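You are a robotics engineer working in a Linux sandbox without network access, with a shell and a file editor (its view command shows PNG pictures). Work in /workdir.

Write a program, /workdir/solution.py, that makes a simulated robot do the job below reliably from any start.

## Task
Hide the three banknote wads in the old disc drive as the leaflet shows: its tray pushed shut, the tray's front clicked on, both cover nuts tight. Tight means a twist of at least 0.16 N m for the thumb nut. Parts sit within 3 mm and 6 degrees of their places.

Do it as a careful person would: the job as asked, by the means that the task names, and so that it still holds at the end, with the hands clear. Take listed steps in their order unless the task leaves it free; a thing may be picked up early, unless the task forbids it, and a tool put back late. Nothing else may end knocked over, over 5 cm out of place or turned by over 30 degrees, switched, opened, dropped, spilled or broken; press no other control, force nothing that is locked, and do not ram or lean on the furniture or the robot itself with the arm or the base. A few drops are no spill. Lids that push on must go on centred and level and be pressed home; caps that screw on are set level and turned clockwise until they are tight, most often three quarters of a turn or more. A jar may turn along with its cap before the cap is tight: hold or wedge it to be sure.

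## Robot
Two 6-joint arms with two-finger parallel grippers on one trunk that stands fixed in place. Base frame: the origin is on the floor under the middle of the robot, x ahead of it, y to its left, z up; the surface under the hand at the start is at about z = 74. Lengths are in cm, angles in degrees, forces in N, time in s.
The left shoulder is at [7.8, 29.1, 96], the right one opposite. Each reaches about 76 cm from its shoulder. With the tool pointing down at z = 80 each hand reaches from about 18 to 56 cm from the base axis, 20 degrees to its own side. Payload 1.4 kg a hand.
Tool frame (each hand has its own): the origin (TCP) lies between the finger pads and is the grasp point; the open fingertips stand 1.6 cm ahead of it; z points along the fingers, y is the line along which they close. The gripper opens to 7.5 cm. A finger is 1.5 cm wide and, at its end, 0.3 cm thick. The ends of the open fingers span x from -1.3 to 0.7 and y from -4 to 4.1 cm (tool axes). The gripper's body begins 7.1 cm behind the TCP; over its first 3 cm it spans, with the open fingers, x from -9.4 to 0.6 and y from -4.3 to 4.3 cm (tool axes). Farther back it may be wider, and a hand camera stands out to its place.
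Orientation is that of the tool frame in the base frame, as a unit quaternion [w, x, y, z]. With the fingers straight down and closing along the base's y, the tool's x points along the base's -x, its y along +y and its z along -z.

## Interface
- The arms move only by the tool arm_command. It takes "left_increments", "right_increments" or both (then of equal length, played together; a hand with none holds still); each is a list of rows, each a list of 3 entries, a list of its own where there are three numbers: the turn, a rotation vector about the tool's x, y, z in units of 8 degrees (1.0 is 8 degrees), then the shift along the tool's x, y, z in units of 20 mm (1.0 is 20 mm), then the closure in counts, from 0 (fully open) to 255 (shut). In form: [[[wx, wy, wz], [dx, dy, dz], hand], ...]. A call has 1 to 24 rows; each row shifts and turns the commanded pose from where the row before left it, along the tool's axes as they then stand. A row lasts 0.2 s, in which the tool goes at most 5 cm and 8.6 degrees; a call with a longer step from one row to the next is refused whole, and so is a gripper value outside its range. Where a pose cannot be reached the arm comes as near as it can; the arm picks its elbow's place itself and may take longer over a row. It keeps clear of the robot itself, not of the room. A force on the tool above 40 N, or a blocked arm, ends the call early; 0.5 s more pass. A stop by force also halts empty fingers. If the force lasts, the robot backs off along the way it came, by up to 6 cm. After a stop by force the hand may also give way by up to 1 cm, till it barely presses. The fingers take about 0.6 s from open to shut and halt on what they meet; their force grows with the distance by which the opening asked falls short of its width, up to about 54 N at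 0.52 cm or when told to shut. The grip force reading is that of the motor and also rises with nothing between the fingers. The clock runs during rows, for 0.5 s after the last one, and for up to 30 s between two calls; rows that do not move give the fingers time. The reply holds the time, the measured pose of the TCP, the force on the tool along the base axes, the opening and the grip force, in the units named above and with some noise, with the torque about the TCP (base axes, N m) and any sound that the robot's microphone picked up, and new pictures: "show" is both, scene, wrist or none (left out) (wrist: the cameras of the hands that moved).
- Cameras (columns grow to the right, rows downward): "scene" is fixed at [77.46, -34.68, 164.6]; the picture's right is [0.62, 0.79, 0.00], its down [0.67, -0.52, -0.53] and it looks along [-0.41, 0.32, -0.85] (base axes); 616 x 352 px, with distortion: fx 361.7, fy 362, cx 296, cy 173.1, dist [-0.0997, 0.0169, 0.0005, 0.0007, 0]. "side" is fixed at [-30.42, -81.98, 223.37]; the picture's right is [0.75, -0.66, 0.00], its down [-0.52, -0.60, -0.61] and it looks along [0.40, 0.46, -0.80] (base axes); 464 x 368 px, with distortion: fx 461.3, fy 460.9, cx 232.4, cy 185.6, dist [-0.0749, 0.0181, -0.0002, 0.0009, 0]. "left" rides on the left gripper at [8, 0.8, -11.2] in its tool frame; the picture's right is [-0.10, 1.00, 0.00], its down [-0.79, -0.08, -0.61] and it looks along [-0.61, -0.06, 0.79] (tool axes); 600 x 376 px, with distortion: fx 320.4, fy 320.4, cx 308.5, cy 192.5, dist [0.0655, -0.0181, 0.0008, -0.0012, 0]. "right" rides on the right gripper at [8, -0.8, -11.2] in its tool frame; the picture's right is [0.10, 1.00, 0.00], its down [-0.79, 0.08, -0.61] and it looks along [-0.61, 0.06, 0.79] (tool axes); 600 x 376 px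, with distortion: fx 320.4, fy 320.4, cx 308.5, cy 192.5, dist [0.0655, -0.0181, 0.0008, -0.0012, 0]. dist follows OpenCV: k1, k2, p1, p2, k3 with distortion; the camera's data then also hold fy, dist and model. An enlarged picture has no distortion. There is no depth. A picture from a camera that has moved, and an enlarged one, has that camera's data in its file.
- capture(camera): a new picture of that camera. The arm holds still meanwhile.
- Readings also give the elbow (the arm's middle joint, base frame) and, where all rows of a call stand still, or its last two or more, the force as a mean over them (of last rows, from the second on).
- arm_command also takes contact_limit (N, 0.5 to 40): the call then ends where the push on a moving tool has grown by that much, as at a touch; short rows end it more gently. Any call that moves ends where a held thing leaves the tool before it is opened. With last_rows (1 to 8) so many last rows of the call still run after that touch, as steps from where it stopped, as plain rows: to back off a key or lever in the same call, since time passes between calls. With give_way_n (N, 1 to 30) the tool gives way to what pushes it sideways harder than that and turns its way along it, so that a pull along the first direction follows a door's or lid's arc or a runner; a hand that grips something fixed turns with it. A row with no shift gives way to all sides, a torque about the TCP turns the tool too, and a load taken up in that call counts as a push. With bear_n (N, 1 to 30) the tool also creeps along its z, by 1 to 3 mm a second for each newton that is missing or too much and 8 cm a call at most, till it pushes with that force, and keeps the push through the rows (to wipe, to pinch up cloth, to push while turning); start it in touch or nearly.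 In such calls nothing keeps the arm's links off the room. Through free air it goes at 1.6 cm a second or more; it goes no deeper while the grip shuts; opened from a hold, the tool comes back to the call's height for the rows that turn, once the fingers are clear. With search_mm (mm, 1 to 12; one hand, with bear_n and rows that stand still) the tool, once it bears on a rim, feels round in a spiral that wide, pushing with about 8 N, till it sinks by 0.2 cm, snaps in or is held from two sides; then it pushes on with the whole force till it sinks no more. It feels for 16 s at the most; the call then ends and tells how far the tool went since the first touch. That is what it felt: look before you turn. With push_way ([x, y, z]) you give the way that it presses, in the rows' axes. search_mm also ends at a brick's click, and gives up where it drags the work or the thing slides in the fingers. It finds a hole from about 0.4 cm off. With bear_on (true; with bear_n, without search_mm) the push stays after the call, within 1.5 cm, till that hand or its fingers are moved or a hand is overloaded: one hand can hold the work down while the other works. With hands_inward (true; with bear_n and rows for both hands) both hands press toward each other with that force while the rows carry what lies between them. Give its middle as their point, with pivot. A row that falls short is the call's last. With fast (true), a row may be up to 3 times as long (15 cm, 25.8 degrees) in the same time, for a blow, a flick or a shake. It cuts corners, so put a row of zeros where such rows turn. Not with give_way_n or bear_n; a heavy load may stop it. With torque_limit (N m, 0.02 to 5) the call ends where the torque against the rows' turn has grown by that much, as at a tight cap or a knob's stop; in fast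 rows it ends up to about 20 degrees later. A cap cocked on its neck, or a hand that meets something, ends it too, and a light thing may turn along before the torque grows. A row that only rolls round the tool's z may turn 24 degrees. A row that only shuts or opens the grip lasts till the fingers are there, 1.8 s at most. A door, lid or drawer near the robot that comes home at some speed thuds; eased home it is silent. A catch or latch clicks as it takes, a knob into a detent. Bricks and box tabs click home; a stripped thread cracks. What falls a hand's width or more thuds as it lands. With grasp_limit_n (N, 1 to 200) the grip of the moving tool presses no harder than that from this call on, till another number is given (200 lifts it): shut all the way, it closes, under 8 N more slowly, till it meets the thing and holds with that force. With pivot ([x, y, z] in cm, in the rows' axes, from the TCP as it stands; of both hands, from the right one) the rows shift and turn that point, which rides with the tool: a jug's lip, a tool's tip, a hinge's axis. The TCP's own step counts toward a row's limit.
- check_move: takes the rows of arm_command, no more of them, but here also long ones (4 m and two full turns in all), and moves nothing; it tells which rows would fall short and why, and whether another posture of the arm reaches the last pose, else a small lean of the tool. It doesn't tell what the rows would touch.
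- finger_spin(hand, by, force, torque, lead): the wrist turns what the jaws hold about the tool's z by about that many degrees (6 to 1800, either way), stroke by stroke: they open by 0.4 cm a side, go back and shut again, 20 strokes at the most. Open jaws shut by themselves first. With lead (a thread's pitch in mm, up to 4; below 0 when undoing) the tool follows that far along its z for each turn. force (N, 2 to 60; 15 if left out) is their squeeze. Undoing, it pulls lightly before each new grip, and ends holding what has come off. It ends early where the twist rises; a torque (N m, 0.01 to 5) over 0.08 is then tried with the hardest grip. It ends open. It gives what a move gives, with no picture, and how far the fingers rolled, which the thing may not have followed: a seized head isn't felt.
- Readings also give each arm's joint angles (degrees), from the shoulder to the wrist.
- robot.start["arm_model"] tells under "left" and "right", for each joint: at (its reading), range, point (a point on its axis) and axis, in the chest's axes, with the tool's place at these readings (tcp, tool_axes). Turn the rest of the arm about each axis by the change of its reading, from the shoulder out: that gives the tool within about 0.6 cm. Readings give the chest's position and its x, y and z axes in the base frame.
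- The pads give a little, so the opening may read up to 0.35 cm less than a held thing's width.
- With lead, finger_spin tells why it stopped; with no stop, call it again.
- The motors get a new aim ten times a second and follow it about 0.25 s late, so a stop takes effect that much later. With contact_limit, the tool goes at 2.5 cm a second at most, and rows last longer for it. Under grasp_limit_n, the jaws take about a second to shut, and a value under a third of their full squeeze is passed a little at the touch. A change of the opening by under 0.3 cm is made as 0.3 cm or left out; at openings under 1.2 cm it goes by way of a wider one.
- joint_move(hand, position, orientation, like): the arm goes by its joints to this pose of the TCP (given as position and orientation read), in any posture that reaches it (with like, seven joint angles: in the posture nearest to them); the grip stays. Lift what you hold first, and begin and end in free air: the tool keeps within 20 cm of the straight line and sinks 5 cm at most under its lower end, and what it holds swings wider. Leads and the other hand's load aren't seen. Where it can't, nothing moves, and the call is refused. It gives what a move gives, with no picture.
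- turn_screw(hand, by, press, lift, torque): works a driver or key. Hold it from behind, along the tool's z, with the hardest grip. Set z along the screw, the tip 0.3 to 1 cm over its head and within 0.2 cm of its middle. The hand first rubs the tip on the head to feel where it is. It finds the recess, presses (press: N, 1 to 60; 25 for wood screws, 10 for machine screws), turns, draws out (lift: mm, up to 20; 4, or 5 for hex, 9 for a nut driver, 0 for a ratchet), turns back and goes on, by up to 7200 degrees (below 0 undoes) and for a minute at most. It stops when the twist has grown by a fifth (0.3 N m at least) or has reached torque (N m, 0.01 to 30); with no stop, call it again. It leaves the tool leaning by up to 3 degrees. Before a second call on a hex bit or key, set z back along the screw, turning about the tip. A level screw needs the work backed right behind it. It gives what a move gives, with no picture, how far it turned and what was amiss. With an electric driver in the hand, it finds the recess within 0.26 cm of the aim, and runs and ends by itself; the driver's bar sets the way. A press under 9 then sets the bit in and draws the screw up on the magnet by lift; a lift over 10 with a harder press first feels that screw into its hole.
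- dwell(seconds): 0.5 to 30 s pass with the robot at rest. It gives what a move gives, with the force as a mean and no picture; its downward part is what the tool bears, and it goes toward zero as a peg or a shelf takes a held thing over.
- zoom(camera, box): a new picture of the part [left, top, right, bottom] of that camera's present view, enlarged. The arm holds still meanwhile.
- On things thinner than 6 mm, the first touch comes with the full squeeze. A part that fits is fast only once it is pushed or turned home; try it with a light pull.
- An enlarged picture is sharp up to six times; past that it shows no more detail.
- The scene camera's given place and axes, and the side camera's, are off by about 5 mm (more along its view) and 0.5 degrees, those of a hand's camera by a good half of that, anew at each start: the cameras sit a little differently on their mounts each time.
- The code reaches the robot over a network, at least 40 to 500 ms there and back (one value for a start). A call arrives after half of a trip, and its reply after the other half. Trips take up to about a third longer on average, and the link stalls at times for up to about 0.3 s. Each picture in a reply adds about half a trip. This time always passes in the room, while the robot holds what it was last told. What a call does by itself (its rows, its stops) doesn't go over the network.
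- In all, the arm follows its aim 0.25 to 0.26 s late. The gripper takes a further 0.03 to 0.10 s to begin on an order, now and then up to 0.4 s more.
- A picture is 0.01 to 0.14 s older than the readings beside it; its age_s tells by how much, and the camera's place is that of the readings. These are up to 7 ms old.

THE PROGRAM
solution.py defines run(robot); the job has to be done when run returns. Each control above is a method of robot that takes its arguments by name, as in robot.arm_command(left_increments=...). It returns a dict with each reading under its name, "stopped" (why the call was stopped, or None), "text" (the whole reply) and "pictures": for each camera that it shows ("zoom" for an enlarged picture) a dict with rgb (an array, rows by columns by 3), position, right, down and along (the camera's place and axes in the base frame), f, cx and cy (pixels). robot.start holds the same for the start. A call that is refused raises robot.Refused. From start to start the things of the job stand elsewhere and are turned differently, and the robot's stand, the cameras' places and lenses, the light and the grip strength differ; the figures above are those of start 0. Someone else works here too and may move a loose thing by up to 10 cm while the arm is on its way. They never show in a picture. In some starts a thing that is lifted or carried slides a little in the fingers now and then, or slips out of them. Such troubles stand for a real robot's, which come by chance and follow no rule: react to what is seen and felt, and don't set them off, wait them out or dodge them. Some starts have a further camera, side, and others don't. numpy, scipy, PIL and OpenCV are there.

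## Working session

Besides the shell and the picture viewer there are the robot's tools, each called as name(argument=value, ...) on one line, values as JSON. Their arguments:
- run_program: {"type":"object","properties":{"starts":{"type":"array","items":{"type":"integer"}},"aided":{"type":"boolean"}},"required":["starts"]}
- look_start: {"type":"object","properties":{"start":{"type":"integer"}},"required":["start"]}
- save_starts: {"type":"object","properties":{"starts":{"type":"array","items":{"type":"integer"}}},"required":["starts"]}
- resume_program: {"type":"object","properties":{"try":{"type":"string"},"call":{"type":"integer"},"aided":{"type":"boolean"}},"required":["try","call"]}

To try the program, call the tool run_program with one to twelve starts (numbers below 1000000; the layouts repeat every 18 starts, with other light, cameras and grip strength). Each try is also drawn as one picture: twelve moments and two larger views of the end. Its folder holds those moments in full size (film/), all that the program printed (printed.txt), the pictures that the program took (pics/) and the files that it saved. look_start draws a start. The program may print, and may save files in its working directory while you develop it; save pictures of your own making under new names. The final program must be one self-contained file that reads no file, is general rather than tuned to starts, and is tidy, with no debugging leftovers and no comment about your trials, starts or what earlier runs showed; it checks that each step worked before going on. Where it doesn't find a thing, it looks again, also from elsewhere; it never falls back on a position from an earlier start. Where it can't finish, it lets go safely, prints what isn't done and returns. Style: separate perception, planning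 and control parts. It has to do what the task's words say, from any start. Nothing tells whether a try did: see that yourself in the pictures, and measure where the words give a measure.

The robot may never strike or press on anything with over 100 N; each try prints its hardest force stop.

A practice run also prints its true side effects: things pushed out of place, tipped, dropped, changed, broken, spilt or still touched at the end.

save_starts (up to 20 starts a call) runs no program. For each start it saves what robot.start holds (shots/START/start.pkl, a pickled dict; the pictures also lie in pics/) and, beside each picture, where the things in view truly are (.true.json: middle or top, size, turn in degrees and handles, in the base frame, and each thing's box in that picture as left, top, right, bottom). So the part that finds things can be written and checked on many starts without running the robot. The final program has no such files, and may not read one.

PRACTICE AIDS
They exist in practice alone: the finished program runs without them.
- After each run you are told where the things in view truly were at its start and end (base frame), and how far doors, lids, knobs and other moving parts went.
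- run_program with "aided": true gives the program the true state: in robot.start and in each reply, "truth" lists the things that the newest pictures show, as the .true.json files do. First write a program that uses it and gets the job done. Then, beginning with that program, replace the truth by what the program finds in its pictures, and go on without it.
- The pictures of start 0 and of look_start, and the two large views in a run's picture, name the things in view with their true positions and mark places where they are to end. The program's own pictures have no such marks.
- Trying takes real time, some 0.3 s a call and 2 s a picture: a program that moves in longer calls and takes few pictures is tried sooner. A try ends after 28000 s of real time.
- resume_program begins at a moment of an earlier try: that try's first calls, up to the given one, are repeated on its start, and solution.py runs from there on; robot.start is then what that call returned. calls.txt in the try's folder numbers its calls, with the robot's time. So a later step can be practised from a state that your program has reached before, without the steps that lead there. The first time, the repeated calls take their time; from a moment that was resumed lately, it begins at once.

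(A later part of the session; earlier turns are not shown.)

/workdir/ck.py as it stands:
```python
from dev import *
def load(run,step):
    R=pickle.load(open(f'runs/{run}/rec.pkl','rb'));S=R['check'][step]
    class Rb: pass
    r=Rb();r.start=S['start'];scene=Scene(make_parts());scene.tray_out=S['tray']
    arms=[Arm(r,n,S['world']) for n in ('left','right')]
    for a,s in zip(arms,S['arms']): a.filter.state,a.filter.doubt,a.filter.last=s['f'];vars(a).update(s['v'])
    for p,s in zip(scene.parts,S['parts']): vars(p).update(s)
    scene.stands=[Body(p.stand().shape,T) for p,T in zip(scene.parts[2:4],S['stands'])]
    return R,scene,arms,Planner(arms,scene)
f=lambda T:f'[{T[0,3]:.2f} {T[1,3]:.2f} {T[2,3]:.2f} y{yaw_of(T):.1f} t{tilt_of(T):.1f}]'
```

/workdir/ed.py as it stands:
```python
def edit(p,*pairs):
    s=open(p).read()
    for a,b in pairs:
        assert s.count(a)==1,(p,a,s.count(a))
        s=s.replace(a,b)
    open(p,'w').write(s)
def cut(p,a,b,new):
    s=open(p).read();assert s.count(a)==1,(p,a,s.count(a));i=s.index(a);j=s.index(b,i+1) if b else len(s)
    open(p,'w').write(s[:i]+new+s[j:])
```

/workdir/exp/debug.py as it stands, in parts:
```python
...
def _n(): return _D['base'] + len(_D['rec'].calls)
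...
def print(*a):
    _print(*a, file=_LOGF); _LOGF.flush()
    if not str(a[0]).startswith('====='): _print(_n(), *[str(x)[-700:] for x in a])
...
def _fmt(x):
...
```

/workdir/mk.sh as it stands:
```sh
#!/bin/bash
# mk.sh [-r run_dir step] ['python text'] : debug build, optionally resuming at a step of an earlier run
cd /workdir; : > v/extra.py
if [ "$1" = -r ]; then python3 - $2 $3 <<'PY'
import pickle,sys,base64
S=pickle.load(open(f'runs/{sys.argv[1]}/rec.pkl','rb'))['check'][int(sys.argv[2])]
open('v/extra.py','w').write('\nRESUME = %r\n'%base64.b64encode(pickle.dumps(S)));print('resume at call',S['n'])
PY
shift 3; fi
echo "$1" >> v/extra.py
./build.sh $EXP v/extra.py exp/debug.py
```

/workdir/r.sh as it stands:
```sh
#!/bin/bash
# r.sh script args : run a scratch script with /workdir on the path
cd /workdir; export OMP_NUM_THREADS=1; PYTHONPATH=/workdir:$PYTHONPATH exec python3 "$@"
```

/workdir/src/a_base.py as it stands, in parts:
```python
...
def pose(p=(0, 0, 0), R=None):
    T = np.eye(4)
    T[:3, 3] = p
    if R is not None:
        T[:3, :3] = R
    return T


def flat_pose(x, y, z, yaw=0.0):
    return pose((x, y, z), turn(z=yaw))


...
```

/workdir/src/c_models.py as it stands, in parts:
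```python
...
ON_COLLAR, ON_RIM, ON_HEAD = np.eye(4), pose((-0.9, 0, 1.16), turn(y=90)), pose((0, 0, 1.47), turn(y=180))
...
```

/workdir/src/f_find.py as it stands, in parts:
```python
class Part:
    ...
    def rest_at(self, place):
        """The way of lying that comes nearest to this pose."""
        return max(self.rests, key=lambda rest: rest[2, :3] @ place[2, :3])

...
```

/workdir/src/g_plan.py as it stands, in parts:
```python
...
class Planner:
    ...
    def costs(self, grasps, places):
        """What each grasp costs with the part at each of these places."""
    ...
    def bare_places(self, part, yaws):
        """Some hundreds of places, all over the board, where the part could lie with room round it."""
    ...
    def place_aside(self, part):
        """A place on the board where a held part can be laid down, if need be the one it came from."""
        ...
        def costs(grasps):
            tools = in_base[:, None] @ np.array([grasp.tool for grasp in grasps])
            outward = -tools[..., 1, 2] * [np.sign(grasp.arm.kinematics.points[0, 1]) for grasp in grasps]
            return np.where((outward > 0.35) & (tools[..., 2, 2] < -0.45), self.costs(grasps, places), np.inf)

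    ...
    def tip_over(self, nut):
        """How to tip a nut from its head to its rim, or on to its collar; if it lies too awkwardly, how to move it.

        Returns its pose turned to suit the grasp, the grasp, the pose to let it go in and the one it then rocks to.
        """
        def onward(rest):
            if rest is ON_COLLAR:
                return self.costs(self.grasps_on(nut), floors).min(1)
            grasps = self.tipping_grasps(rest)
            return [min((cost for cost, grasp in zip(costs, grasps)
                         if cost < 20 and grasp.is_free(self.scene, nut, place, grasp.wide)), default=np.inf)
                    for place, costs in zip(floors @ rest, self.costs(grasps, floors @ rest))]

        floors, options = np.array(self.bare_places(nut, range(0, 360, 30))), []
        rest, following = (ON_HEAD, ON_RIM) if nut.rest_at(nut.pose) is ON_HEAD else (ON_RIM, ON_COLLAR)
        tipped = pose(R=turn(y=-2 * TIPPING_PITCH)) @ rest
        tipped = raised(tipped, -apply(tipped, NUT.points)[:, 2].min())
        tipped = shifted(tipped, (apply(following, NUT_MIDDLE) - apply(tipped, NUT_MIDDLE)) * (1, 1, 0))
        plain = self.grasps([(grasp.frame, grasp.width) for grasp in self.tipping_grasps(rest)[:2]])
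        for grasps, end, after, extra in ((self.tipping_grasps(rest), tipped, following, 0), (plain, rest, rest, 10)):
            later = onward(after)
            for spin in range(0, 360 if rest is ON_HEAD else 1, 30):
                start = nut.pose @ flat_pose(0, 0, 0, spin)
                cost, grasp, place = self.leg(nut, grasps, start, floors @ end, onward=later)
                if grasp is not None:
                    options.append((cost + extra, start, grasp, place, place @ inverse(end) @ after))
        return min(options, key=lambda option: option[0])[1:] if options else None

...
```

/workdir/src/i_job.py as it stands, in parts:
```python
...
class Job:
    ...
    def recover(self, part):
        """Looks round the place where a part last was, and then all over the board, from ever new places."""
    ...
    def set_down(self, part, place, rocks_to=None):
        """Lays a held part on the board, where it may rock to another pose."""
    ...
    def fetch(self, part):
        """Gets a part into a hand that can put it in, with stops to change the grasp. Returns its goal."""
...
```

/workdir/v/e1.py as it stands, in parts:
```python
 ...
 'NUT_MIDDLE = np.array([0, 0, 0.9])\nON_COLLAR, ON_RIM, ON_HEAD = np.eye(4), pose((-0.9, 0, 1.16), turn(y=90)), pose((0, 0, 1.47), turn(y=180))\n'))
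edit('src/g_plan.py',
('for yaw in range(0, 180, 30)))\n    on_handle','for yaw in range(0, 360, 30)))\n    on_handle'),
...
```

```bash
cd /workdir && cat > t_tip.py <<'EOF'
from ck import *
rng=np.random.default_rng(1)
for start in sys.argv[1:]:
    R,scene,arms,P=load(start,8)
    nut=scene.parts[6];home=nut.pose
    spots=[home]+P.bare_places(nut,(0,))[:4]+[flat_pose(-7.5,9,0),flat_pose(2,7,4.4),flat_pose(-8.5,-3,0)]
    for s in spots:
        nut.pose=flat_pose(*s[:2,3],s[2,3] if s[2,3]>1 else 0,rng.uniform(0,360))@ON_HEAD;txt=f'{start} {f(nut.pose)}';t=time.time()
        for k in range(4):
            if nut.rest_at(nut.pose) is ON_COLLAR: break
            plan=P.tip_over(nut)
            if plan is None: txt+=' NONE';break
            a,g,place,after=plan
            c=P.costs([g],[a,place])[:,0]
            txt+=f' | {g.arm.name} p{g.pitch} c{c[0]:.1f},{c[1]:.1f} {f(place)}'
            nut.pose=after
        print(txt,f'{time.time()-t:.1f}s',flush=True)
EOF
(./r.sh t_tip.py 042_start110 043_start115 > v/o1.txt 2>&1 &  ./r.sh t_tip.py 043_start119 043_start121 > v/o2.txt 2>&1; wait); cat v/o1.txt v/o2.txt
```

```text
042_start110 [-14.08 -13.55 1.47 y-175.7 t180.0] | right p-38 c1.8,1.8 [-15.00 -1.87 1.46 y90.0 t104.0] | left p38 c1.8,1.8 [-13.11 20.81 0.15 y60.0 t14.0] 20.5s
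042_start110 [-1.00 19.00 1.47 y-17.8 t180.0] | left p38 c1.8,1.8 [-13.44 20.24 1.46 y60.0 t104.0] | left p-38 c1.8,1.8 [-3.19 15.11 0.15 y-30.0 t14.0] 18.6s
042_start110 [-13.00 1.00 1.47 y51.9 t180.0] | left p-38 c1.8,1.8 [-13.44 20.24 1.46 y60.0 t104.0] | left p-38 c1.8,1.8 [-3.19 15.11 0.15 y-30.0 t14.0] 19.0s
042_start110 [-3.00 21.00 1.47 y-18.5 t180.0] | left p38 c1.8,1.8 [-13.44 20.24 1.46 y60.0 t104.0] | left p-38 c1.8,1.8 [-3.19 15.11 0.15 y-30.0 t14.0] 18.9s
042_start110 [3.00 -17.00 1.47 y112.3 t180.0] | right p-38 c1.8,1.8 [-15.00 -1.87 1.46 y90.0 t104.0] | left p38 c1.8,1.8 [-13.11 20.81 0.15 y60.0 t14.0] 19.3s
042_start110 [-7.50 9.00 1.47 y152.4 t180.0] NONE 37.2s
042_start110 [2.00 7.00 5.87 y-62.0 t180.0] | left p38 c1.8,1.8 [-13.44 20.24 1.46 y60.0 t104.0] | left p-38 c1.8,1.8 [-3.19 15.11 0.15 y-30.0 t14.0] 18.4s
042_start110 [-8.50 -3.00 1.47 y147.3 t180.0] | right p45 c2.6,2.6 [-9.00 -25.00 1.47 y120.0 t180.0] | right p-38 c1.8,1.8 [-15.00 -1.87 1.46 y90.0 t104.0] | left p38 c1.8,1.8 [-13.11 20.81 0.15 y60.0 t14.0] 60.1s
043_start115 [-14.01 -13.49 1.47 y-162.1 t180.0] | right p-38 c1.8,1.8 [-13.44 2.24 1.46 y60.0 t104.0] | left p38 c1.8,1.8 [-13.00 21.22 0.15 y-90.0 t14.0] 18.9s
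043_start115 [-1.00 19.00 1.47 y9.9 t180.0] | left p38 c1.8,1.8 [-13.00 21.87 1.46 y-90.0 t104.0] | left p-38 c1.8,1.8 [-12.89 -4.81 0.15 y-120.0 t14.0] 18.6s
043_start115 [-13.00 1.00 1.47 y-88.7 t180.0] | right p38 c1.8,1.8 [-7.00 -26.13 1.46 y-90.0 t104.0] | right p-38 c1.8,1.8 [4.78 -21.00 0.15 y-0.0 t14.0] 19.1s
043_start115 [-3.00 21.00 1.47 y-166.3 t180.0] | left p38 c1.8,1.8 [-13.00 21.87 1.46 y-90.0 t104.0] | left p-38 c1.8,1.8 [-12.89 -4.81 0.15 y-120.0 t14.0] 19.8s
043_start115 [3.00 -17.00 1.47 y118.7 t180.0] | right p-38 c1.8,1.8 [-13.44 2.24 1.46 y60.0 t104.0] | left p38 c1.8,1.8 [-13.00 21.22 0.15 y-90.0 t14.0] 20.4s
043_start115 [-7.50 9.00 1.47 y-76.2 t180.0] NONE 39.3s
043_start115 [2.00 7.00 5.87 y109.2 t180.0] | left p38 c1.8,1.8 [-13.00 21.87 1.46 y-90.0 t104.0] | left p-38 c1.8,1.8 [-12.89 -4.81 0.15 y-120.0 t14.0] 19.1s
043_start115 [-8.50 -3.00 1.47 y163.3 t180.0] | left p-38 c1.8,1.8 [-5.44 30.24 1.46 y60.0 t104.0] | left p-38 c1.8,1.8 [-12.89 -4.81 0.15 y-120.0 t14.0] 58.7s
043_start119 [-14.05 -13.51 1.47 y-175.7 t180.0] | right p-38 c1.8,1.8 [-7.00 -26.13 1.46 y-90.0 t104.0] | right p-38 c1.8,1.8 [4.78 -21.00 0.15 y-0.0 t14.0] 21.4s
043_start119 [-1.00 19.00 1.47 y-17.8 t180.0] | right p38 c1.8,1.8 [-7.00 -26.13 1.46 y-90.0 t104.0] | right p-38 c1.8,1.8 [4.78 -21.00 0.15 y-0.0 t14.0] 19.7s
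043_start119 [-13.00 1.00 1.47 y51.9 t180.0] | right p-38 c1.8,1.8 [-7.00 -26.13 1.46 y-90.0 t104.0] | right p-38 c1.8,1.8 [4.78 -21.00 0.15 y-0.0 t14.0] 19.5s
043_start119 [-3.00 21.00 1.47 y-18.5 t180.0] | left p38 c1.8,1.8 [-5.44 30.24 1.46 y60.0 t104.0] | left p-38 c1.8,1.8 [-11.11 13.19 0.15 y-60.0 t14.0] 18.8s
043_start119 [3.00 -17.00 1.47 y112.3 t180.0] | right p38 c1.8,1.8 [-13.00 3.87 1.46 y-90.0 t104.0] | right p38 c1.8,1.8 [-13.00 3.22 0.15 y-90.0 t14.0] 19.7s
043_start119 [-7.50 9.00 1.47 y152.4 t180.0] NONE 40.4s
043_start119 [2.00 7.00 5.87 y-62.0 t180.0] | right p38 c1.8,1.8 [-13.00 3.87 1.46 y-90.0 t104.0] | right p38 c1.8,1.8 [-13.00 3.22 0.15 y-90.0 t14.0] 18.4s
043_start119 [-8.50 -3.00 1.47 y147.3 t180.0] | right p45 c4.2,2.6 [-13.00 19.00 1.47 y90.0 t180.0] | left p38 c1.8,1.8 [-5.44 30.24 1.46 y60.0 t104.0] | left p-38 c1.8,1.8 [-11.11 13.19 0.15 y-60.0 t14.0] 57.7s
043_start121 [-14.00 -13.59 1.47 y-162.1 t180.0] | right p38 c1.8,1.8 [-12.56 -13.76 1.46 y120.0 t104.0] | right p-38 c1.8,1.8 [-7.11 -18.81 0.15 y-60.0 t14.0] 18.3s
043_start121 [-1.00 17.00 1.47 y9.9 t180.0] | left p38 c1.8,1.8 [-13.00 21.87 1.46 y-90.0 t104.0] | left p-38 c1.8,1.8 [-1.00 26.78 0.15 y90.0 t14.0] 18.6s
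043_start121 [-13.00 1.00 1.47 y-88.7 t180.0] | right p38 c1.8,1.8 [-12.56 -13.76 1.46 y120.0 t104.0] | right p-38 c1.8,1.8 [-7.11 -18.81 0.15 y-60.0 t14.0] 18.8s
043_start121 [-11.00 23.00 1.47 y-166.3 t180.0] | left p38 c1.8,1.8 [-13.00 21.87 1.46 y-90.0 t104.0] | left p-38 c1.8,1.8 [-1.00 26.78 0.15 y90.0 t14.0] 19.4s
043_start121 [3.00 21.00 1.47 y118.7 t180.0] | left p38 c1.8,1.8 [-13.00 21.87 1.46 y-90.0 t104.0] | left p-38 c1.8,1.8 [-1.00 26.78 0.15 y90.0 t14.0] 19.6s
043_start121 [-7.50 9.00 1.47 y-76.2 t180.0] NONE 28.3s
043_start121 [2.00 7.00 5.87 y109.2 t180.0] | left p38 c1.8,1.8 [-13.00 21.87 1.46 y-90.0 t104.0] | left p-38 c1.8,1.8 [-1.00 26.78 0.15 y90.0 t14.0] 19.2s
043_start121 [-8.50 -3.00 1.47 y163.3 t180.0] NONE 41.6s
```

```bash
cd /workdir && cat exp/debug.py && cat > exp/flip.py <<'EOF'

# development only: turns each nut on its head, forgets that, and fetches it
def _invert(self, nut):
    global ON_HEAD, ON_RIM, ON_COLLAR
    keep = ON_HEAD, ON_RIM, ON_COLLAR
    ON_HEAD, ON_RIM, ON_COLLAR = keep[2], flat_pose(0, 0, 0, 180) @ keep[1], keep[0]
    try:
        for _ in range(6):
            if nut.holder: self.set_down(nut, self.planner.place_aside(nut))
            if nut.missed: self.recover(nut)
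            if nut.rest_at(nut.pose) is keep[0]: break
            self.tip_over(nut); _print(_n(), 'INVERTING', _fmt(nut.pose), nut.seen)
    finally:
        ON_HEAD, ON_RIM, ON_COLLAR = keep
    nut.pose = flat_pose(*nut.pose[:2, 3], 0)
_done = set()
_screw0 = Job.screw_on
def _screw1(self, nut):
    if id(nut) not in _done:
        _invert(self, nut); _done.add(id(nut))
    if globals().get('WHOLE'): return _screw0(self, nut)
    self.fetch(nut); _print(_n(), 'FETCHED')
    self.set_down(nut, self.planner.place_aside(nut)); _print(_n(), 'LAID', _fmt(nut.pose))
Job.screw_on = _screw1
_tip0 = Job.tip_over
def _tip1(self, nut):
    _print(_n(), 'tip from', _fmt(nut.pose)); _tip0(self, nut); _print(_n(), 'tip to', _fmt(nut.pose), nut.seen)
Job.tip_over = _tip1
EOF
python3 - <<'EOF'
from ed import edit
edit('src/g_plan.py',('floors, options = np.array(self.bare_places(nut, range(0, 360, 30))), []','floors, options = np.array(self.bare_places(nut, range(0, 360, 30))[:120]), []'))
EOF
EXP=exp/flip.py ./mk.sh 'SKIP=(1,2,3,4,5,6,7)'
```

```text
import pickle as _pickle, traceback as _tb, base64 as _b64, time as _time
np.set_printoptions(suppress=True, precision=2, linewidth=200)
LOG, _D = [], {'depth': 0, 'rec': None, 'job': None, 'base': 0, 'check': {}}
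class _Recorder:
    def __init__(self, robot): self._r = robot; self.start = robot.start; self.Refused = robot.Refused; self.calls = []
    def __getattr__(self, name):
        def call(**kw):
            r = getattr(self._r, name)(**kw); self.calls.append((name, kw, r))
            if r.get('stopped'): _say('STOPPED', r['stopped'])
            if r.get('heard'): _say('SOUND', r.get('heard')); _print(_n(), r.get('heard'))
            if 'out of reach' in r['text']: _say('SHORT', [l for l in r['text'].split('\n') if 'out of reach' in l])
            return r
        return call
def _n(): return _D['base'] + len(_D['rec'].calls)
_LOGF = open('log.txt', 'w'); _print = print
def print(*a):
    _print(*a, file=_LOGF); _LOGF.flush()
    if not str(a[0]).startswith('====='): _print(_n(), *[str(x)[-700:] for x in a])
def _say(*a): _print('%4d' % _n(), '  ' * _D['depth'], *a, file=_LOGF)
def _fmt(x):
    if isinstance(x, Part): return x.name
    if isinstance(x, Arm): return x.name
    if isinstance(x, Grasp): return f'<{x.arm.name} p{x.pitch} h{yaw_of(x.tool):.0f} w{x.width}>'
    if isinstance(x, np.ndarray) and x.shape == (4, 4): return f'[{x[0,3]:.2f} {x[1,3]:.2f} {x[2,3]:.2f} y{yaw_of(x):.1f} t{tilt_of(x):.1f}]'
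    if isinstance(x, (float, np.floating)): return f'{x:.2f}'
    if isinstance(x, (tuple, list)): return '(' + ' '.join(map(_fmt, x[:6 if len(x) < 9 else 1])) + ')'
    if isinstance(x, np.ndarray) and x.size > 12: return '..'
    if isinstance(x, np.ndarray): return str(x).replace('\n', '')
    if isinstance(x, (View, Scene)): return type(x).__name__
    return str(x)
def _trace(cls, name, before=True, extra=None):
    f = getattr(cls, name, None) if cls else globals().get(name)
    if f is None: return
    def g(*a, **k):
        args = ' '.join(_fmt(x) for x in (a[1:] if cls else a)); n0 = _n()
        if before: _say(name, args)
        _D['depth'] += 1
        try: r = f(*a, **k)
        finally: _D['depth'] -= 1
        if not before or r is not None: _say(name, '' if before else args, '->', _fmt(r), f'({_n() - n0})', extra(*a) if extra else '')
        return r
    if cls: setattr(cls, name, g)
    else: globals()[name] = g
for _name in [k for k, v in vars(Job).items() if callable(v) and not isinstance(v, staticmethod) and k not in ('__init__', 'steps', 'look', 'load', 'travel', 'park', 'spot', 'persist', 'view_round')]: _trace(Job, _name)
_off = lambda arm, T, *a: offset_between(arm.tool, T)
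for _name in ('settle', 'lower', 'push'): _trace(Arm, _name, False, _off)
_trace(Arm, 'is_tied', False); _trace(Arm, 'wring', False, lambda arm, p, *a: 'twist %.2f' % arm.twist_about(p)); _trace(Arm, 'turn_against', False, lambda arm, *a: 'twist %.2f' % arm.twist_about(apply(arm.tool, PAD_MIDDLE)))
_trace(Arm, 'shut', False, lambda arm, *a: (arm.opening, arm.reply[arm.name + '_grip_force']))
_trace(Planner, 'transfer', False); _trace(Planner, 'turn_over', False); _trace(Planner, 'place_aside', False); _trace(Planner, 'stroke', False); _trace(None, 'find', False, lambda v, p, *a: (_fmt(p.pose), p.tone)); _trace(None, 'find_tray', False); _trace(None, 'find_in_air', False)
_look = Eye.look
_note = Eye._note
def _note2(self, part, body):
    _note(self, part, body)
    if body.seen: _D['notes'].append((self.scene.parts.index(part), body.pose, body.held, body.match, body.seen))
Eye._note = _note2
def _look2(self, picture):
    _D['notes'] = []; before = self.arm.tool; ok = _look(self, picture); v = self.view
    txt = ' '.join(f"{self.scene.parts[i].name.split()[-1]}{'*' * h}:{m:.2f}/{s:.0f}" + (_fmt(v.carrier @ T if h else T) if h or self.scene.parts[i] is _D.get('part') else '') for i, T, h, m, s in _D['notes'])
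    _say('look', self.arm.name, f'{self.match:.2f}' + '' if ok else 'FAILED %.2f' % self.match, offset_between(before, v.carrier), txt)
    LOG.append(dict(n=_n(), k=len(_D['rec'].calls) - 1, arm=self.arm.name, carrier=v.carrier, mount=self.mount, opening=self.arm.opening, notes=_D['notes'], tray=self.scene.tray_out, ok=ok, joints=self.arm.joints, aim=self.arm.aim))
    return ok
Eye.look = _look2
_pick = Job.pick
def _pick2(self, part, *a): _D['part'] = part; return _pick(self, part, *a)
Job.pick = _pick2
_send = Arm.send
def _send2(self, aims, *a, **k):
    r = _send(self, aims, *a, **k); _D.setdefault('path', []).append((_n(), self.name, self.tool, self.joints, self.aim, self.opening)); return r
Arm.send = _send2
def _state(job):
    return dict(n=_n(), start=_D['start'], world=job.world, parked=[a.name for a in job.parked], tray=job.scene.tray_out, stands=[b.pose for b in job.scene.stands],
                arms=[dict(f=(a.filter.state, a.filter.doubt, a.filter.last), mount=job.eyes[a].mount, v={k: v for k, v in vars(a).items() if k not in ('robot', 'kinematics', 'filter', 'reply')}) for a in job.arms],
                parts=[{k: getattr(p, k) for k in ('pose', 'origin', 'doubt', 'tone', 'seen', 'missed', 'inspected', 'stayed')} for p in job.scene.parts])
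_init, _steps = Job.__init__, Job.steps
def _init2(self, robot):
    S = globals().get('RESUME')
    if S is None:
        _D['start'] = {k: v for k, v in dict(robot.start).items() if k not in ('pictures', 'text', 'truth')}
        return _init(self, robot)
    S = _pickle.loads(_b64.b64decode(S)); _D['base'] = S['n']; robot.start = _D['start'] = S['start']; _D['skip'] = S['step']
    self.scene = Scene(make_parts()); self.world = S['world']; self.scene.tray_out = S['tray']; self.robot = robot
    self.arms = [Arm(robot, n, self.world) for n in ('left', 'right')]; self.eyes = {}
    for a, s in zip(self.arms, S['arms']):
        a.filter.state, a.filter.doubt, a.filter.last = s['f']; vars(a).update(s['v']); a.aim = a.aim - vars(a).pop('bias', 0)
        e = self.eyes[a] = Eye.__new__(Eye); e.other = self.arms[a is self.arms[0]]; e.arm, e.scene, e.mount, e.view, e.match = a, self.scene, s['mount'], None, 0.0
    for p, s in zip(self.scene.parts, S['parts']): vars(p).update(s)
    self.scene.stands = [Body(sh, T) for sh, T in zip((p.stand().shape for p in self.scene.parts[2:4]), S['stands'])] if S['stands'] else []
    self.lost = False; self.fixed_cameras = ['scene']; self.planner = Planner(self.arms, self.scene); self.parked = {a for a in self.arms if a.name in S['parked']}
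def _steps2(self):
    def wrapped(k, name, f):
        def g():
            _D['check'].setdefault(k, dict(_state(self), step=k)); print('=====', k, name, 'call', _n(), 'cpu %.0f' % _time.process_time()); f()
        return name, g
    return [wrapped(k, *s) for k, s in enumerate(_steps(self)) if _D.get('skip', 0) <= k <= globals().get('LAST', 99) and k not in globals().get('SKIP', ())]
Job.__init__, Job.steps = _init2, _steps2
_persist = Job.persist
def _persist2(self, step):
    try: return _persist(self, step)
    except Unfinished: raise
    except Exception: print(_tb.format_exc()); raise
Job.persist = _persist2
_inner_run = run
def run(robot):
    rec = _D['rec'] = _Recorder(robot)
    try: _inner_run(rec)
    except Exception: print(_tb.format_exc())
    print('end', _n(), 'cpu %.0f' % _time.process_time(), 'MB', __import__('resource').getrusage(0).ru_maxrss // 1024)
    _pickle.dump(dict(start=dict(robot.start), calls=rec.calls, log=LOG, check=_D['check'], path=_D.get('path'), base=_D['base']), open('rec.pkl', 'wb'))
2506 solution.py
```

run_program(starts=[110,115,119,121], aided=true)

```text
start 110: the program ran to its end; ended at 795 s after 346 calls; force stops 0; side effects: drive nut on the floor; picture: runs/044_start110/film.png
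truly, at the start (base frame, cm): green banknote wad middle [36.3, 25.0, 75.3], turned -73.0 degrees; green banknote wad middle [34.2, 15.5, 75.3], turned 95.0 degrees; dummy circuit card middle [52.3, -40.5, 76.1], turned -90.0 degrees; slim banknote wad middle [37.3, -40.0, 75.8], turned -90.0 degrees; drive cover middle [50.3, 18.1, 76.1], turned -90.0 degrees; tray front middle [34.2, -7.0, 75.6], turned 180.0 degrees; thumb nut middle [34.3, -20.5, 75.5], turned -90.0 degrees; thumb nut middle [34.3, -26.5, 75.5], turned -90.0 degrees; old drive tray middle [48.3, -22.8, 78.0], slid to 12.5 (shut 0.0, open 12.5); blue parts board middle [44.8, -10.0, 74.8], turned -90.0 degrees; old disc drive middle [48.3, -7.0, 77.3], turned -90.0 degrees; disc drive leaflet middle [71.8, -13.1, 87.3], turned -91.0 degrees
truly, at the end (base frame, cm): green banknote wad middle [36.3, 25.0, 75.3], turned -73.0 degrees; green banknote wad middle [34.2, 15.5, 75.3], turned 95.0 degrees; dummy circuit card middle [52.3, -40.5, 76.1], turned -90.0 degrees; slim banknote wad middle [37.3, -39.8, 75.8], turned -89.0 degrees; drive cover middle [50.3, 18.1, 76.1], turned -90.0 degrees; tray front middle [34.2, -7.0, 75.6], turned 180.0 degrees; thumb nut middle [35.4, 4.0, 75.5], turned -125.0 degrees; thumb nut middle [-108.8, 10.0, 1.1], turned 101.0 degrees; old drive tray middle [48.3, -22.2, 78.0], slid to 11.99 (shut 0.0, open 12.5)
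truly, parts that move: old drive tray slides from 0 (shut) to 125 (open) mm: 125 at the start, 117.9 to 125 on the way, 119.9 at the end
5 tip from [-14.03 -13.52 -0.00 y-0.0 t0.0]
35 tip to [-13.16 -24.46 1.16 y-89.4 t90.0] True
35 INVERTING [-13.16 -24.46 1.16 y-89.4 t90.0] True
35 tip from [-13.16 -24.46 1.16 y-89.4 t90.0]
63 tip to [-14.46 -25.10 1.47 y180.0 t180.0] True
63 INVERTING [-14.46 -25.10 1.47 y180.0 t180.0] True
66 tip from [-14.44 -25.07 1.47 y-0.0 t180.0]
96 Starting over: the hand does not get where it should be
97 tip from [-14.45 -25.07 1.48 y0.0 t180.0]
127 tip to [-13.27 12.00 1.17 y59.1 t90.0] True
127 tip from [-13.27 12.00 1.17 y59.1 t90.0]
148 Starting over: the hand does not get where it should be
149 tip from [-13.25 12.04 1.16 y59.3 t90.0]
179 tip to [-11.11 14.91 -0.00 y30.0 t0.0] True
193 FETCHED
209 LAID [-12.97 11.00 -0.01 y-0.0 t0.3]
209 tip from [-14.02 -19.56 -0.03 y-0.0 t0.2]
229 Starting over: the drive is not seen where it should be
236 thud
236 Starting over: stopped in row 7 (right hand): the held thing left the tool; the commanded pose is now the measured one
237 thud, thud, thud, thud
345 Stopped: the thumb nut was lost from sight. Not done: second nut tight
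346 end 346 cpu 228 MB 410

start 115: the program ran to its end; ended at 445 s after 235 calls; force stops 0; side effects: none; picture: runs/044_start115/film.png
truly, at the start (base frame, cm): green banknote wad middle [30.6, 28.5, 75.3], turned -90.0 degrees; green banknote wad middle [30.6, 19.5, 75.3], turned -90.0 degrees; dummy circuit card middle [47.3, -35.5, 76.1], turned -90.0 degrees; slim banknote wad middle [32.3, -35.0, 75.8], turned -90.0 degrees; drive cover middle [45.3, 23.1, 76.1], turned -90.0 degrees; tray front middle [27.5, -3.4, 75.4], turned -86.0 degrees; thumb nut middle [29.3, -15.5, 75.5], turned -90.0 degrees; thumb nut middle [29.3, -21.5, 75.5], turned -90.0 degrees; old drive tray middle [43.3, -17.8, 78.0], slid to 12.5 (shut 0.0, open 12.5); blue parts board middle [39.8, -5.0, 74.8], turned -90.0 degrees; old disc drive middle [43.3, -2.0, 77.3], turned -90.0 degrees; disc drive leaflet middle [69.1, -12.2, 87.3], turned -96.0 degrees
truly, at the end (base frame, cm): green banknote wad middle [30.6, 28.5, 75.3], turned -90.0 degrees; green banknote wad middle [30.6, 19.5, 75.3], turned -90.0 degrees; dummy circuit card middle [47.3, -35.5, 76.1], turned -90.0 degrees; slim banknote wad middle [32.3, -35.0, 75.8], turned -90.0 degrees; drive cover middle [45.3, 23.2, 76.1], turned -90.0 degrees; tray front middle [27.5, -3.3, 75.4], turned -86.0 degrees; thumb nut middle [30.5, 3.0, 75.5], turned -62.0 degrees; thumb nut middle [30.5, -8.7, 75.5], turned -6.0 degrees; old drive tray middle [43.3, -17.5, 77.7], slid to 12.24 (shut 0.0, open 12.5)
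truly, parts that move: old drive tray slides from 0 (shut) to 125 (open) mm: 125 at the start, 119.5 to 125 on the way, 122.4 at the end
5 tip from [-14.02 -13.49 -0.00 y-0.0 t0.0]
32 Starting over: the hand does not get where it should be
33 tip from [-14.06 -13.47 -0.03 y-30.0 t0.0]
42 tip to [-14.08 -13.40 1.47 y0.0 t180.0] True
42 INVERTING [-14.08 -13.40 1.47 y0.0 t180.0] True
64 FETCHED
80 LAID [-12.80 4.89 -0.01 y29.8 t0.1]
80 tip from [-14.43 -25.19 -0.00 y-0.0 t0.0]
113 tip to [-10.58 -25.82 1.16 y89.8 t90.0] True
113 INVERTING [-10.58 -25.82 1.16 y89.8 t90.0] True
113 tip from [-10.58 -25.82 1.16 y89.8 t90.0]
144 tip to [-11.00 -25.14 1.48 y-90.0 t180.0] True
144 INVERTING [-11.00 -25.14 1.48 y-90.0 t180.0] True
147 tip from [-10.98 -25.09 1.47 y-0.0 t180.0]
174 tip to [-12.96 -26.25 1.16 y91.2 t90.0] True
174 tip from [-12.96 -26.25 1.16 y91.2 t90.0]
203 tip to [-10.96 -21.29 0.00 y90.0 t0.0] True
218 FETCHED
233 LAID [-12.82 -6.88 0.00 y120.1 t0.2]
235 end 235 cpu 148 MB 315

start 119: the program ran to its end; ended at 1076 s after 676 calls; force stops 0; side effects: none; picture: runs/044_start119/film.png
truly, at the start (base frame, cm): green banknote wad middle [28.7, 17.6, 75.3], turned -47.0 degrees; green banknote wad middle [30.6, 9.5, 75.3], turned -90.0 degrees; dummy circuit card middle [47.3, -45.5, 76.1], turned -90.0 degrees; slim banknote wad middle [32.3, -45.0, 75.8], turned -90.0 degrees; drive cover middle [45.3, 13.1, 76.1], turned -90.0 degrees; tray front middle [29.2, -12.0, 75.6], turned 180.0 degrees; thumb nut middle [29.3, -25.5, 75.5], turned -90.0 degrees; thumb nut middle [29.3, -31.5, 75.5], turned -90.0 degrees; old drive tray middle [43.3, -27.8, 78.0], slid to 12.5 (shut 0.0, open 12.5); blue parts board middle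 [39.8, -15.0, 74.8], turned -90.0 degrees; old disc drive middle [43.3, -12.0, 77.3], turned -90.0 degrees; disc drive leaflet middle [69.9, -15.3, 87.3], turned -80.0 degrees
truly, at the end (base frame, cm): green banknote wad middle [28.7, 17.6, 75.3], turned -47.0 degrees; green banknote wad middle [30.6, 9.5, 75.3], turned -90.0 degrees; dummy circuit card middle [47.3, -45.5, 76.1], turned -90.0 degrees; slim banknote wad middle [32.5, -44.9, 75.8], turned -90.0 degrees; drive cover middle [45.3, 13.1, 76.1], turned -90.0 degrees; tray front middle [29.1, -12.0, 75.6], turned 178.0 degrees; thumb nut middle [30.2, -1.1, 75.5], turned -157.0 degrees; thumb nut middle [32.3, -25.1, 75.5], turned -78.0 degrees; old drive tray middle [43.2, -27.9, 78.0], slid to 12.5 (shut 0.0, open 12.5); blue parts board middle [39.8, -15.0, 74.8], turned -90.0 degrees; old disc drive middle [43.2, -12.1, 77.3], turned -90.0 degrees
truly, parts that move: old drive tray slides from 0 (shut) to 125 (open) mm: 125 at the start, 122.9 to 125 on the way, 125 at the end
4 Starting over: the hand does not get where it should be
25 tip from [-14.03 -13.51 -0.02 y30.0 t0.0]
52 tip to [-15.28 11.59 1.15 y-90.9 t90.0] True
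52 INVERTING [-15.28 11.59 1.15 y-90.9 t90.0] True
52 tip from [-15.28 11.59 1.15 y-90.9 t90.0]
87 tip to [-11.31 14.93 1.47 y30.0 t180.0] True
87 INVERTING [-11.31 14.93 1.47 y30.0 t180.0] True
95 tip from [-11.27 14.91 1.47 y-0.0 t180.0]
122 tip to [-12.82 -26.07 1.16 y90.9 t90.0] True
122 tip from [-12.82 -26.07 1.16 y90.9 t90.0]
146 tip to [-15.02 -39.17 -0.00 y90.0 t0.0] True
159 FETCHED
173 LAID [-13.08 10.89 -0.06 y-30.2 t0.4]
173 tip from [-14.08 -19.45 -0.03 y0.0 t0.1]
204 Starting over: the hand does not get where it should be
205 tip from [-14.08 -19.52 -0.05 y-30.0 t0.1]
219 tip to [-14.02 -19.49 -0.04 y90.0 t0.1] False
219 INVERTING [-14.02 -19.49 -0.04 y90.0 t0.1] False
219 tip from [-14.02 -19.49 -0.04 y90.0 t0.1]
246 tip to [-15.33 -16.28 1.16 y-89.9 t90.0] True
246 INVERTING [-15.33 -16.28 1.16 y-89.9 t90.0] True
246 tip from [-15.33 -16.28 1.16 y-89.9 t90.0]
278 tip to [-12.99 -10.83 1.47 y-60.0 t180.0] True
278 INVERTING [-12.99 -10.83 1.47 y-60.0 t180.0] True
283 tip from [-12.89 -10.96 1.47 y-0.0 t180.0]
313 tip to [-8.47 13.94 1.15 y119.5 t90.0] True
313 tip from [-8.47 13.94 1.15 y119.5 t90.0]
342 tip to [-8.70 14.22 1.16 y120.1 t90.0] True
342 tip from [-8.70 14.22 1.16 y120.1 t90.0]
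368 tip to [-8.73 14.21 1.16 y120.0 t90.0] True
368 tip from [-8.73 14.21 1.16 y120.0 t90.0]
397 tip to [-8.61 14.17 1.16 y120.1 t90.0] True
397 tip from [-8.61 14.17 1.16 y120.1 t90.0]
424 tip to [-8.55 14.21 1.16 y120.1 t90.0] True
424 tip from [-8.55 14.21 1.16 y120.1 t90.0]
452 tip to [-8.34 14.41 1.16 y119.5 t90.0] True
452 tip from [-8.34 14.41 1.16 y119.5 t90.0]
478 tip to [-8.44 14.21 1.16 y120.2 t90.0] True
478 tip from [-8.44 14.21 1.16 y120.2 t90.0]
504 tip to [-8.61 14.35 1.16 y120.0 t90.0] True
504 tip from [-8.61 14.35 1.16 y120.0 t90.0]
532 tip to [-8.65 14.18 1.16 y119.9 t90.0] True
532 tip from [-8.65 14.18 1.16 y119.9 t90.0]
558 tip to [-8.59 14.10 1.16 y120.0 t90.0] True
558 tip from [-8.59 14.10 1.16 y120.0 t90.0]
587 tip to [-8.55 14.08 1.16 y120.0 t90.0] True
587 Starting over: the thumb nut could not be picked up
588 tip from [-8.55 14.08 1.16 y120.0 t90.0]
617 tip to [-13.09 -14.01 1.16 y-89.7 t90.0] True
617 tip from [-13.09 -14.01 1.16 y-89.7 t90.0]
644 tip to [-13.00 -26.88 -0.01 y-90.0 t0.0] True
659 FETCHED
674 LAID [-10.98 -12.98 -0.01 y120.0 t0.3]
676 end 676 cpu 252 MB 348

start 121: the program ran to its end; ended at 878 s after 434 calls; force stops 0; side effects: none; picture: runs/044_start121/film.png
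truly, at the start (base frame, cm): green banknote wad middle [38.7, 35.1, 75.3], turned 30.0 degrees; green banknote wad middle [38.8, 23.1, 75.3], turned -10.0 degrees; dummy circuit card middle [57.3, -30.5, 76.1], turned -90.0 degrees; slim banknote wad middle [42.3, -30.0, 75.8], turned -90.0 degrees; drive cover middle [55.3, 28.2, 76.1], turned -90.0 degrees; tray front middle [39.1, 3.0, 75.6], turned -180.0 degrees; thumb nut middle [39.3, -10.5, 75.5], turned -90.0 degrees; thumb nut middle [37.8, -18.1, 75.5], turned 55.0 degrees; old disc drive middle [53.3, 3.0, 77.3], turned -90.0 degrees; blue parts board middle [49.8, 0.0, 74.8], turned -90.0 degrees; old drive tray middle [53.3, -12.8, 78.0], slid to 12.5 (shut 0.0, open 12.5)
truly, at the end (base frame, cm): green banknote wad middle [38.7, 35.1, 75.3], turned 30.0 degrees; green banknote wad middle [38.8, 23.1, 75.3], turned -10.0 degrees; dummy circuit card middle [57.3, -30.5, 76.1], turned -90.0 degrees; slim banknote wad middle [42.3, -30.0, 75.8], turned -90.0 degrees; drive cover middle [55.3, 28.2, 76.1], turned -90.0 degrees; tray front middle [39.8, 3.1, 75.6], turned -179.0 degrees; thumb nut middle [40.3, 13.9, 75.5], turned 133.0 degrees; thumb nut middle [38.4, -8.2, 75.5], turned -114.0 degrees
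truly, parts that move: old drive tray slides from 0 (shut) to 125 (open) mm: 125 at the start, 120.9 to 125 on the way, 124 at the end
9 tip from [-14.03 -13.43 -0.00 y-0.0 t0.0]
37 tip to [-7.16 -38.26 1.16 y-89.8 t90.0] True
37 INVERTING [-7.16 -38.26 1.16 y-89.8 t90.0] True
37 tip from [-7.16 -38.26 1.16 y-89.8 t90.0]
66 tip to [-7.02 -38.98 1.47 y90.0 t180.0] True
66 INVERTING [-7.02 -38.98 1.47 y90.0 t180.0] True
69 tip from [-7.06 -38.95 1.48 y-0.0 t180.0]
96 tip to [-10.90 -26.25 1.15 y89.4 t90.0] True
96 tip from [-10.90 -26.25 1.15 y89.4 t90.0]
126 tip to [-13.17 -12.67 0.00 y-30.0 t0.0] True
142 FETCHED
158 LAID [-13.04 10.94 0.02 y150.1 t0.2]
158 tip from [-15.55 -21.12 0.00 y-0.0 t0.1]
186 tip to [-15.28 -26.54 1.15 y-90.2 t90.0] True
186 INVERTING [-15.28 -26.54 1.15 y-90.2 t90.0] True
186 tip from [-15.28 -26.54 1.15 y-90.2 t90.0]
215 tip to [-12.98 -20.91 1.48 y-30.0 t180.0] True
215 INVERTING [-12.98 -20.91 1.48 y-30.0 t180.0] True
220 tip from [-12.91 -20.94 1.47 y-0.0 t180.0]
263 tip to [-13.44 -13.90 1.16 y-59.8 t90.0] True
263 tip from [-13.44 -13.90 1.16 y-59.8 t90.0]
270 tip to [-13.47 -13.87 1.13 y-59.8 t90.0] True
270 tip from [-13.47 -13.87 1.13 y-59.8 t90.0]
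282 Starting over: the drive is not seen where it should be
287 tip from [-13.45 -13.85 1.14 y-59.8 t90.0]
301 Starting over: the drive is not seen where it should be
306 tip from [-13.46 -13.90 1.14 y-59.9 t90.0]
317 Starting over: the drive is not seen where it should be
322 tip from [-13.48 -13.90 1.14 y-60.0 t89.9]
334 Starting over: the drive is not seen where it should be
339 tip from [-13.49 -13.90 1.14 y-60.0 t89.9]
352 Starting over: the drive is not seen where it should be
357 tip from [-13.49 -13.87 1.15 y-59.9 t89.9]
399 Starting over: the drive is not seen where it should be
416 FETCHED
433 LAID [-14.92 -11.14 0.11 y0.2 t0.4]
434 end 434 cpu 220 MB 325
```

```bash
cd /workdir && awk '$1>=80 && $1<=100' runs/044_start110/log.txt | cut -c1-200; echo ......; awk '$1>=127 && $1<=150' runs/044_start110/log.txt | cut -c1-200;  echo ......; awk '$1>=209 && $1<=240' runs/044_start110/log.txt | cut -c1-200
```

```text
  82          settle [-13.77 -25.09 3.45 y0.0 t142.0] 0.15 -> None (10) [ 0.24  0.06 -0.1  -0.09 -0.36  0.12]
  84          look right 0.81 [-0.02 -0.04  0.03 -0.08  0.02 -0.04] wad:0.84/63 nut:0.81/36[-14.45 -25.07 1.48 y0.0 t180.0] nut:0.81/38
  84          round_up_strays 
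  84          round_up_strays  -> False (0) 
  96  regroup 
  97  screw_on thumb nut
  97    fetch thumb nut
  97      tip_over thumb nut
  97        pick thumb nut <right p-38 h-0 w2.3>
......
 127          look right 0.67 [-0.15  0.07 -0.04 -0.03  0.09  0.3 ] wad:0.84/69 wad:0.51/33 cover:0.90/49 nut:0.81/41[-13.27 12.00 1.17 y59.1 t90.0]
 127      tip_over thumb nut
 127        pick thumb nut <left p-38 h-0 w2.3>
 130          look left 0.76 [ 0.21 -0.11  0.18  0.44  0.29  0.16] wad:0.56/12 front:0.42/43 cover:0.50/3 nut:0.77/18[-13.26 12.04 1.15 y59.1 t90.0]
 130          round_up_strays 
 130          round_up_strays  -> False (0) 
 132          look left 0.80 [-0.01 -0.02 -0.01  0.07 -0.02 -0.05] front:0.41/35 nut:0.80/22[-13.26 12.04 1.16 y59.2 t90.0]
 132          round_up_strays 
 132          round_up_strays  -> False (0) 
 134          settle [-12.45 13.39 3.79 y59.2 t142.0] 0.15 -> None (1) [ 0.09 -0.02  0.02 -0.36 -0.28  0.13]
 136          look left 0.80 [-0.05 -0.04  0.03  0.02  0.02 -0.06] wad:0.79/15 front:0.36/25 nut:0.88/24[-13.25 12.04 1.16 y59.3 t90.0]
 136          round_up_strays 
 136          round_up_strays  -> False (0) 
 148  regroup 
 149  screw_on thumb nut
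 149    fetch thumb nut
 149      tip_over thumb nut
 149        pick thumb nut <left p38 h180 w2.3>
......
 209      look left 0.73 [0.   0.05 0.   0.08 0.   0.05] wad:0.88/56 front:0.50/72 nut:0.81/32[-12.97 11.00 -0.01 y-0.0 t0.3]
 209  screw_on thumb nut
 209    tip_over thumb nut
 209      pick thumb nut <right p38 h180 w2.3>
 215        look right 0.57 [ 0.07  0.06  0.05  0.18 -0.11  0.18] wad:0.78/23 wad:0.59/16 front:0.69/26 cover:0.49/2 nut:0.69/7 nut:0.82/35[-14.05 -19.58 -0.03 y-90.0 t0.2]
 215        round_up_strays 
 215        round_up_strays  -> False (0) 
 217        look right 0.60 [ 0.02  0.04  0.02  0.11  0.05 -0.09] wad:0.76/18 wad:0.60/14 front:0.52/24 cover:0.44/2 nut:0.50/7 nut:0.81/38[-14.05 -19.60 -0.03 y-90.0 t0.2]
 217        round_up_strays 
 217        round_up_strays  -> False (0) 
 218        settle [-14.05 -20.27 3.52 y90.0 t142.2] 0.15 -> None (0) [-0.02 -0.14 -0.19  0.   -0.09 -0.05]
 220        look right 0.52 [-0.04  0.   -0.    0.04  0.13 -0.11] wad:0.70/17 wad:0.40/9 front:0.51/22 nut:0.54/7 nut:0.80/36[-14.03 -19.61 -0.02 y-90.0 t0.2]
 220        round_up_strays 
 220        round_up_strays  -> False (0) 
 223        settle [-14.03 -20.28 1.73 y90.0 t142.1] 0.09 2.00 -> None (3) [ 0.05 -0.    0.08  0.21 -0.01  0.22]
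 224        shut 60 -> None (1) (2.18, 59.9)
 226        look right 0.53 [-0.    0.01  0.01  0.02 -0.01  0.08] wad:0.71/11 wad:0.46/5 front:0.45/17 nut:0.31/3 nut*:0.83/26[-13.88 -19.82 2.61 y-89.9 t2.5]
 226      pick  -> True (17) 
 226      set_down thumb nut [-15.00 -22.13 1.03 y90.0 t76.0] [-15.00 -22.10 1.16 y-90.0 t90.0]
 229        look right FAILED 0.39 [0. 0. 0. 0. 0. 0.] nut*:0.87/26[-15.05 -22.18 2.96 y89.8 t76.1]
 229  regroup 
 230    get_bearings 
 232      find_board 
 233      find_board  -> [49.94 -5.67 74.80 y0.1 t0.0] (1) 
 234      look left 0.68 [-0.06 -0.14  0.23 -0.24 -0.57 -0.46] cover:0.92/59
 235      look right 0.67 [-0.11  0.2  -0.01  0.14  0.05 -0.09] card:0.69/71 cover:0.84/21 nut*:0.83/26[-19.65 -22.96 35.28 y-179.4 t5.4]
 235  screw_on thumb nut
 235    place_aside thumb nut -> [-9.00 15.00 0.01 y-90.0 t0.0] (0) 
 235    set_down thumb nut [-9.00 15.00 0.01 y-90.0 t0.0]
 236      STOPPED stopped in row 7 (right hand): the held thing left the tool; the commanded pose is now the measured one
 236      SOUND thud
 236  regroup 
 237    SOUND thud, thud, thud, thud
 237  screw_on thumb nut
 237    recover thumb nut
 237      view_from [[-14.78 -28.33   0.  ] [-14.78  -2.33   0.  ] [ -6.11 -28.33   0.  ] [ -6.11  -2.33   0.  ]] [-20.1  -15.33  24.14] None
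```

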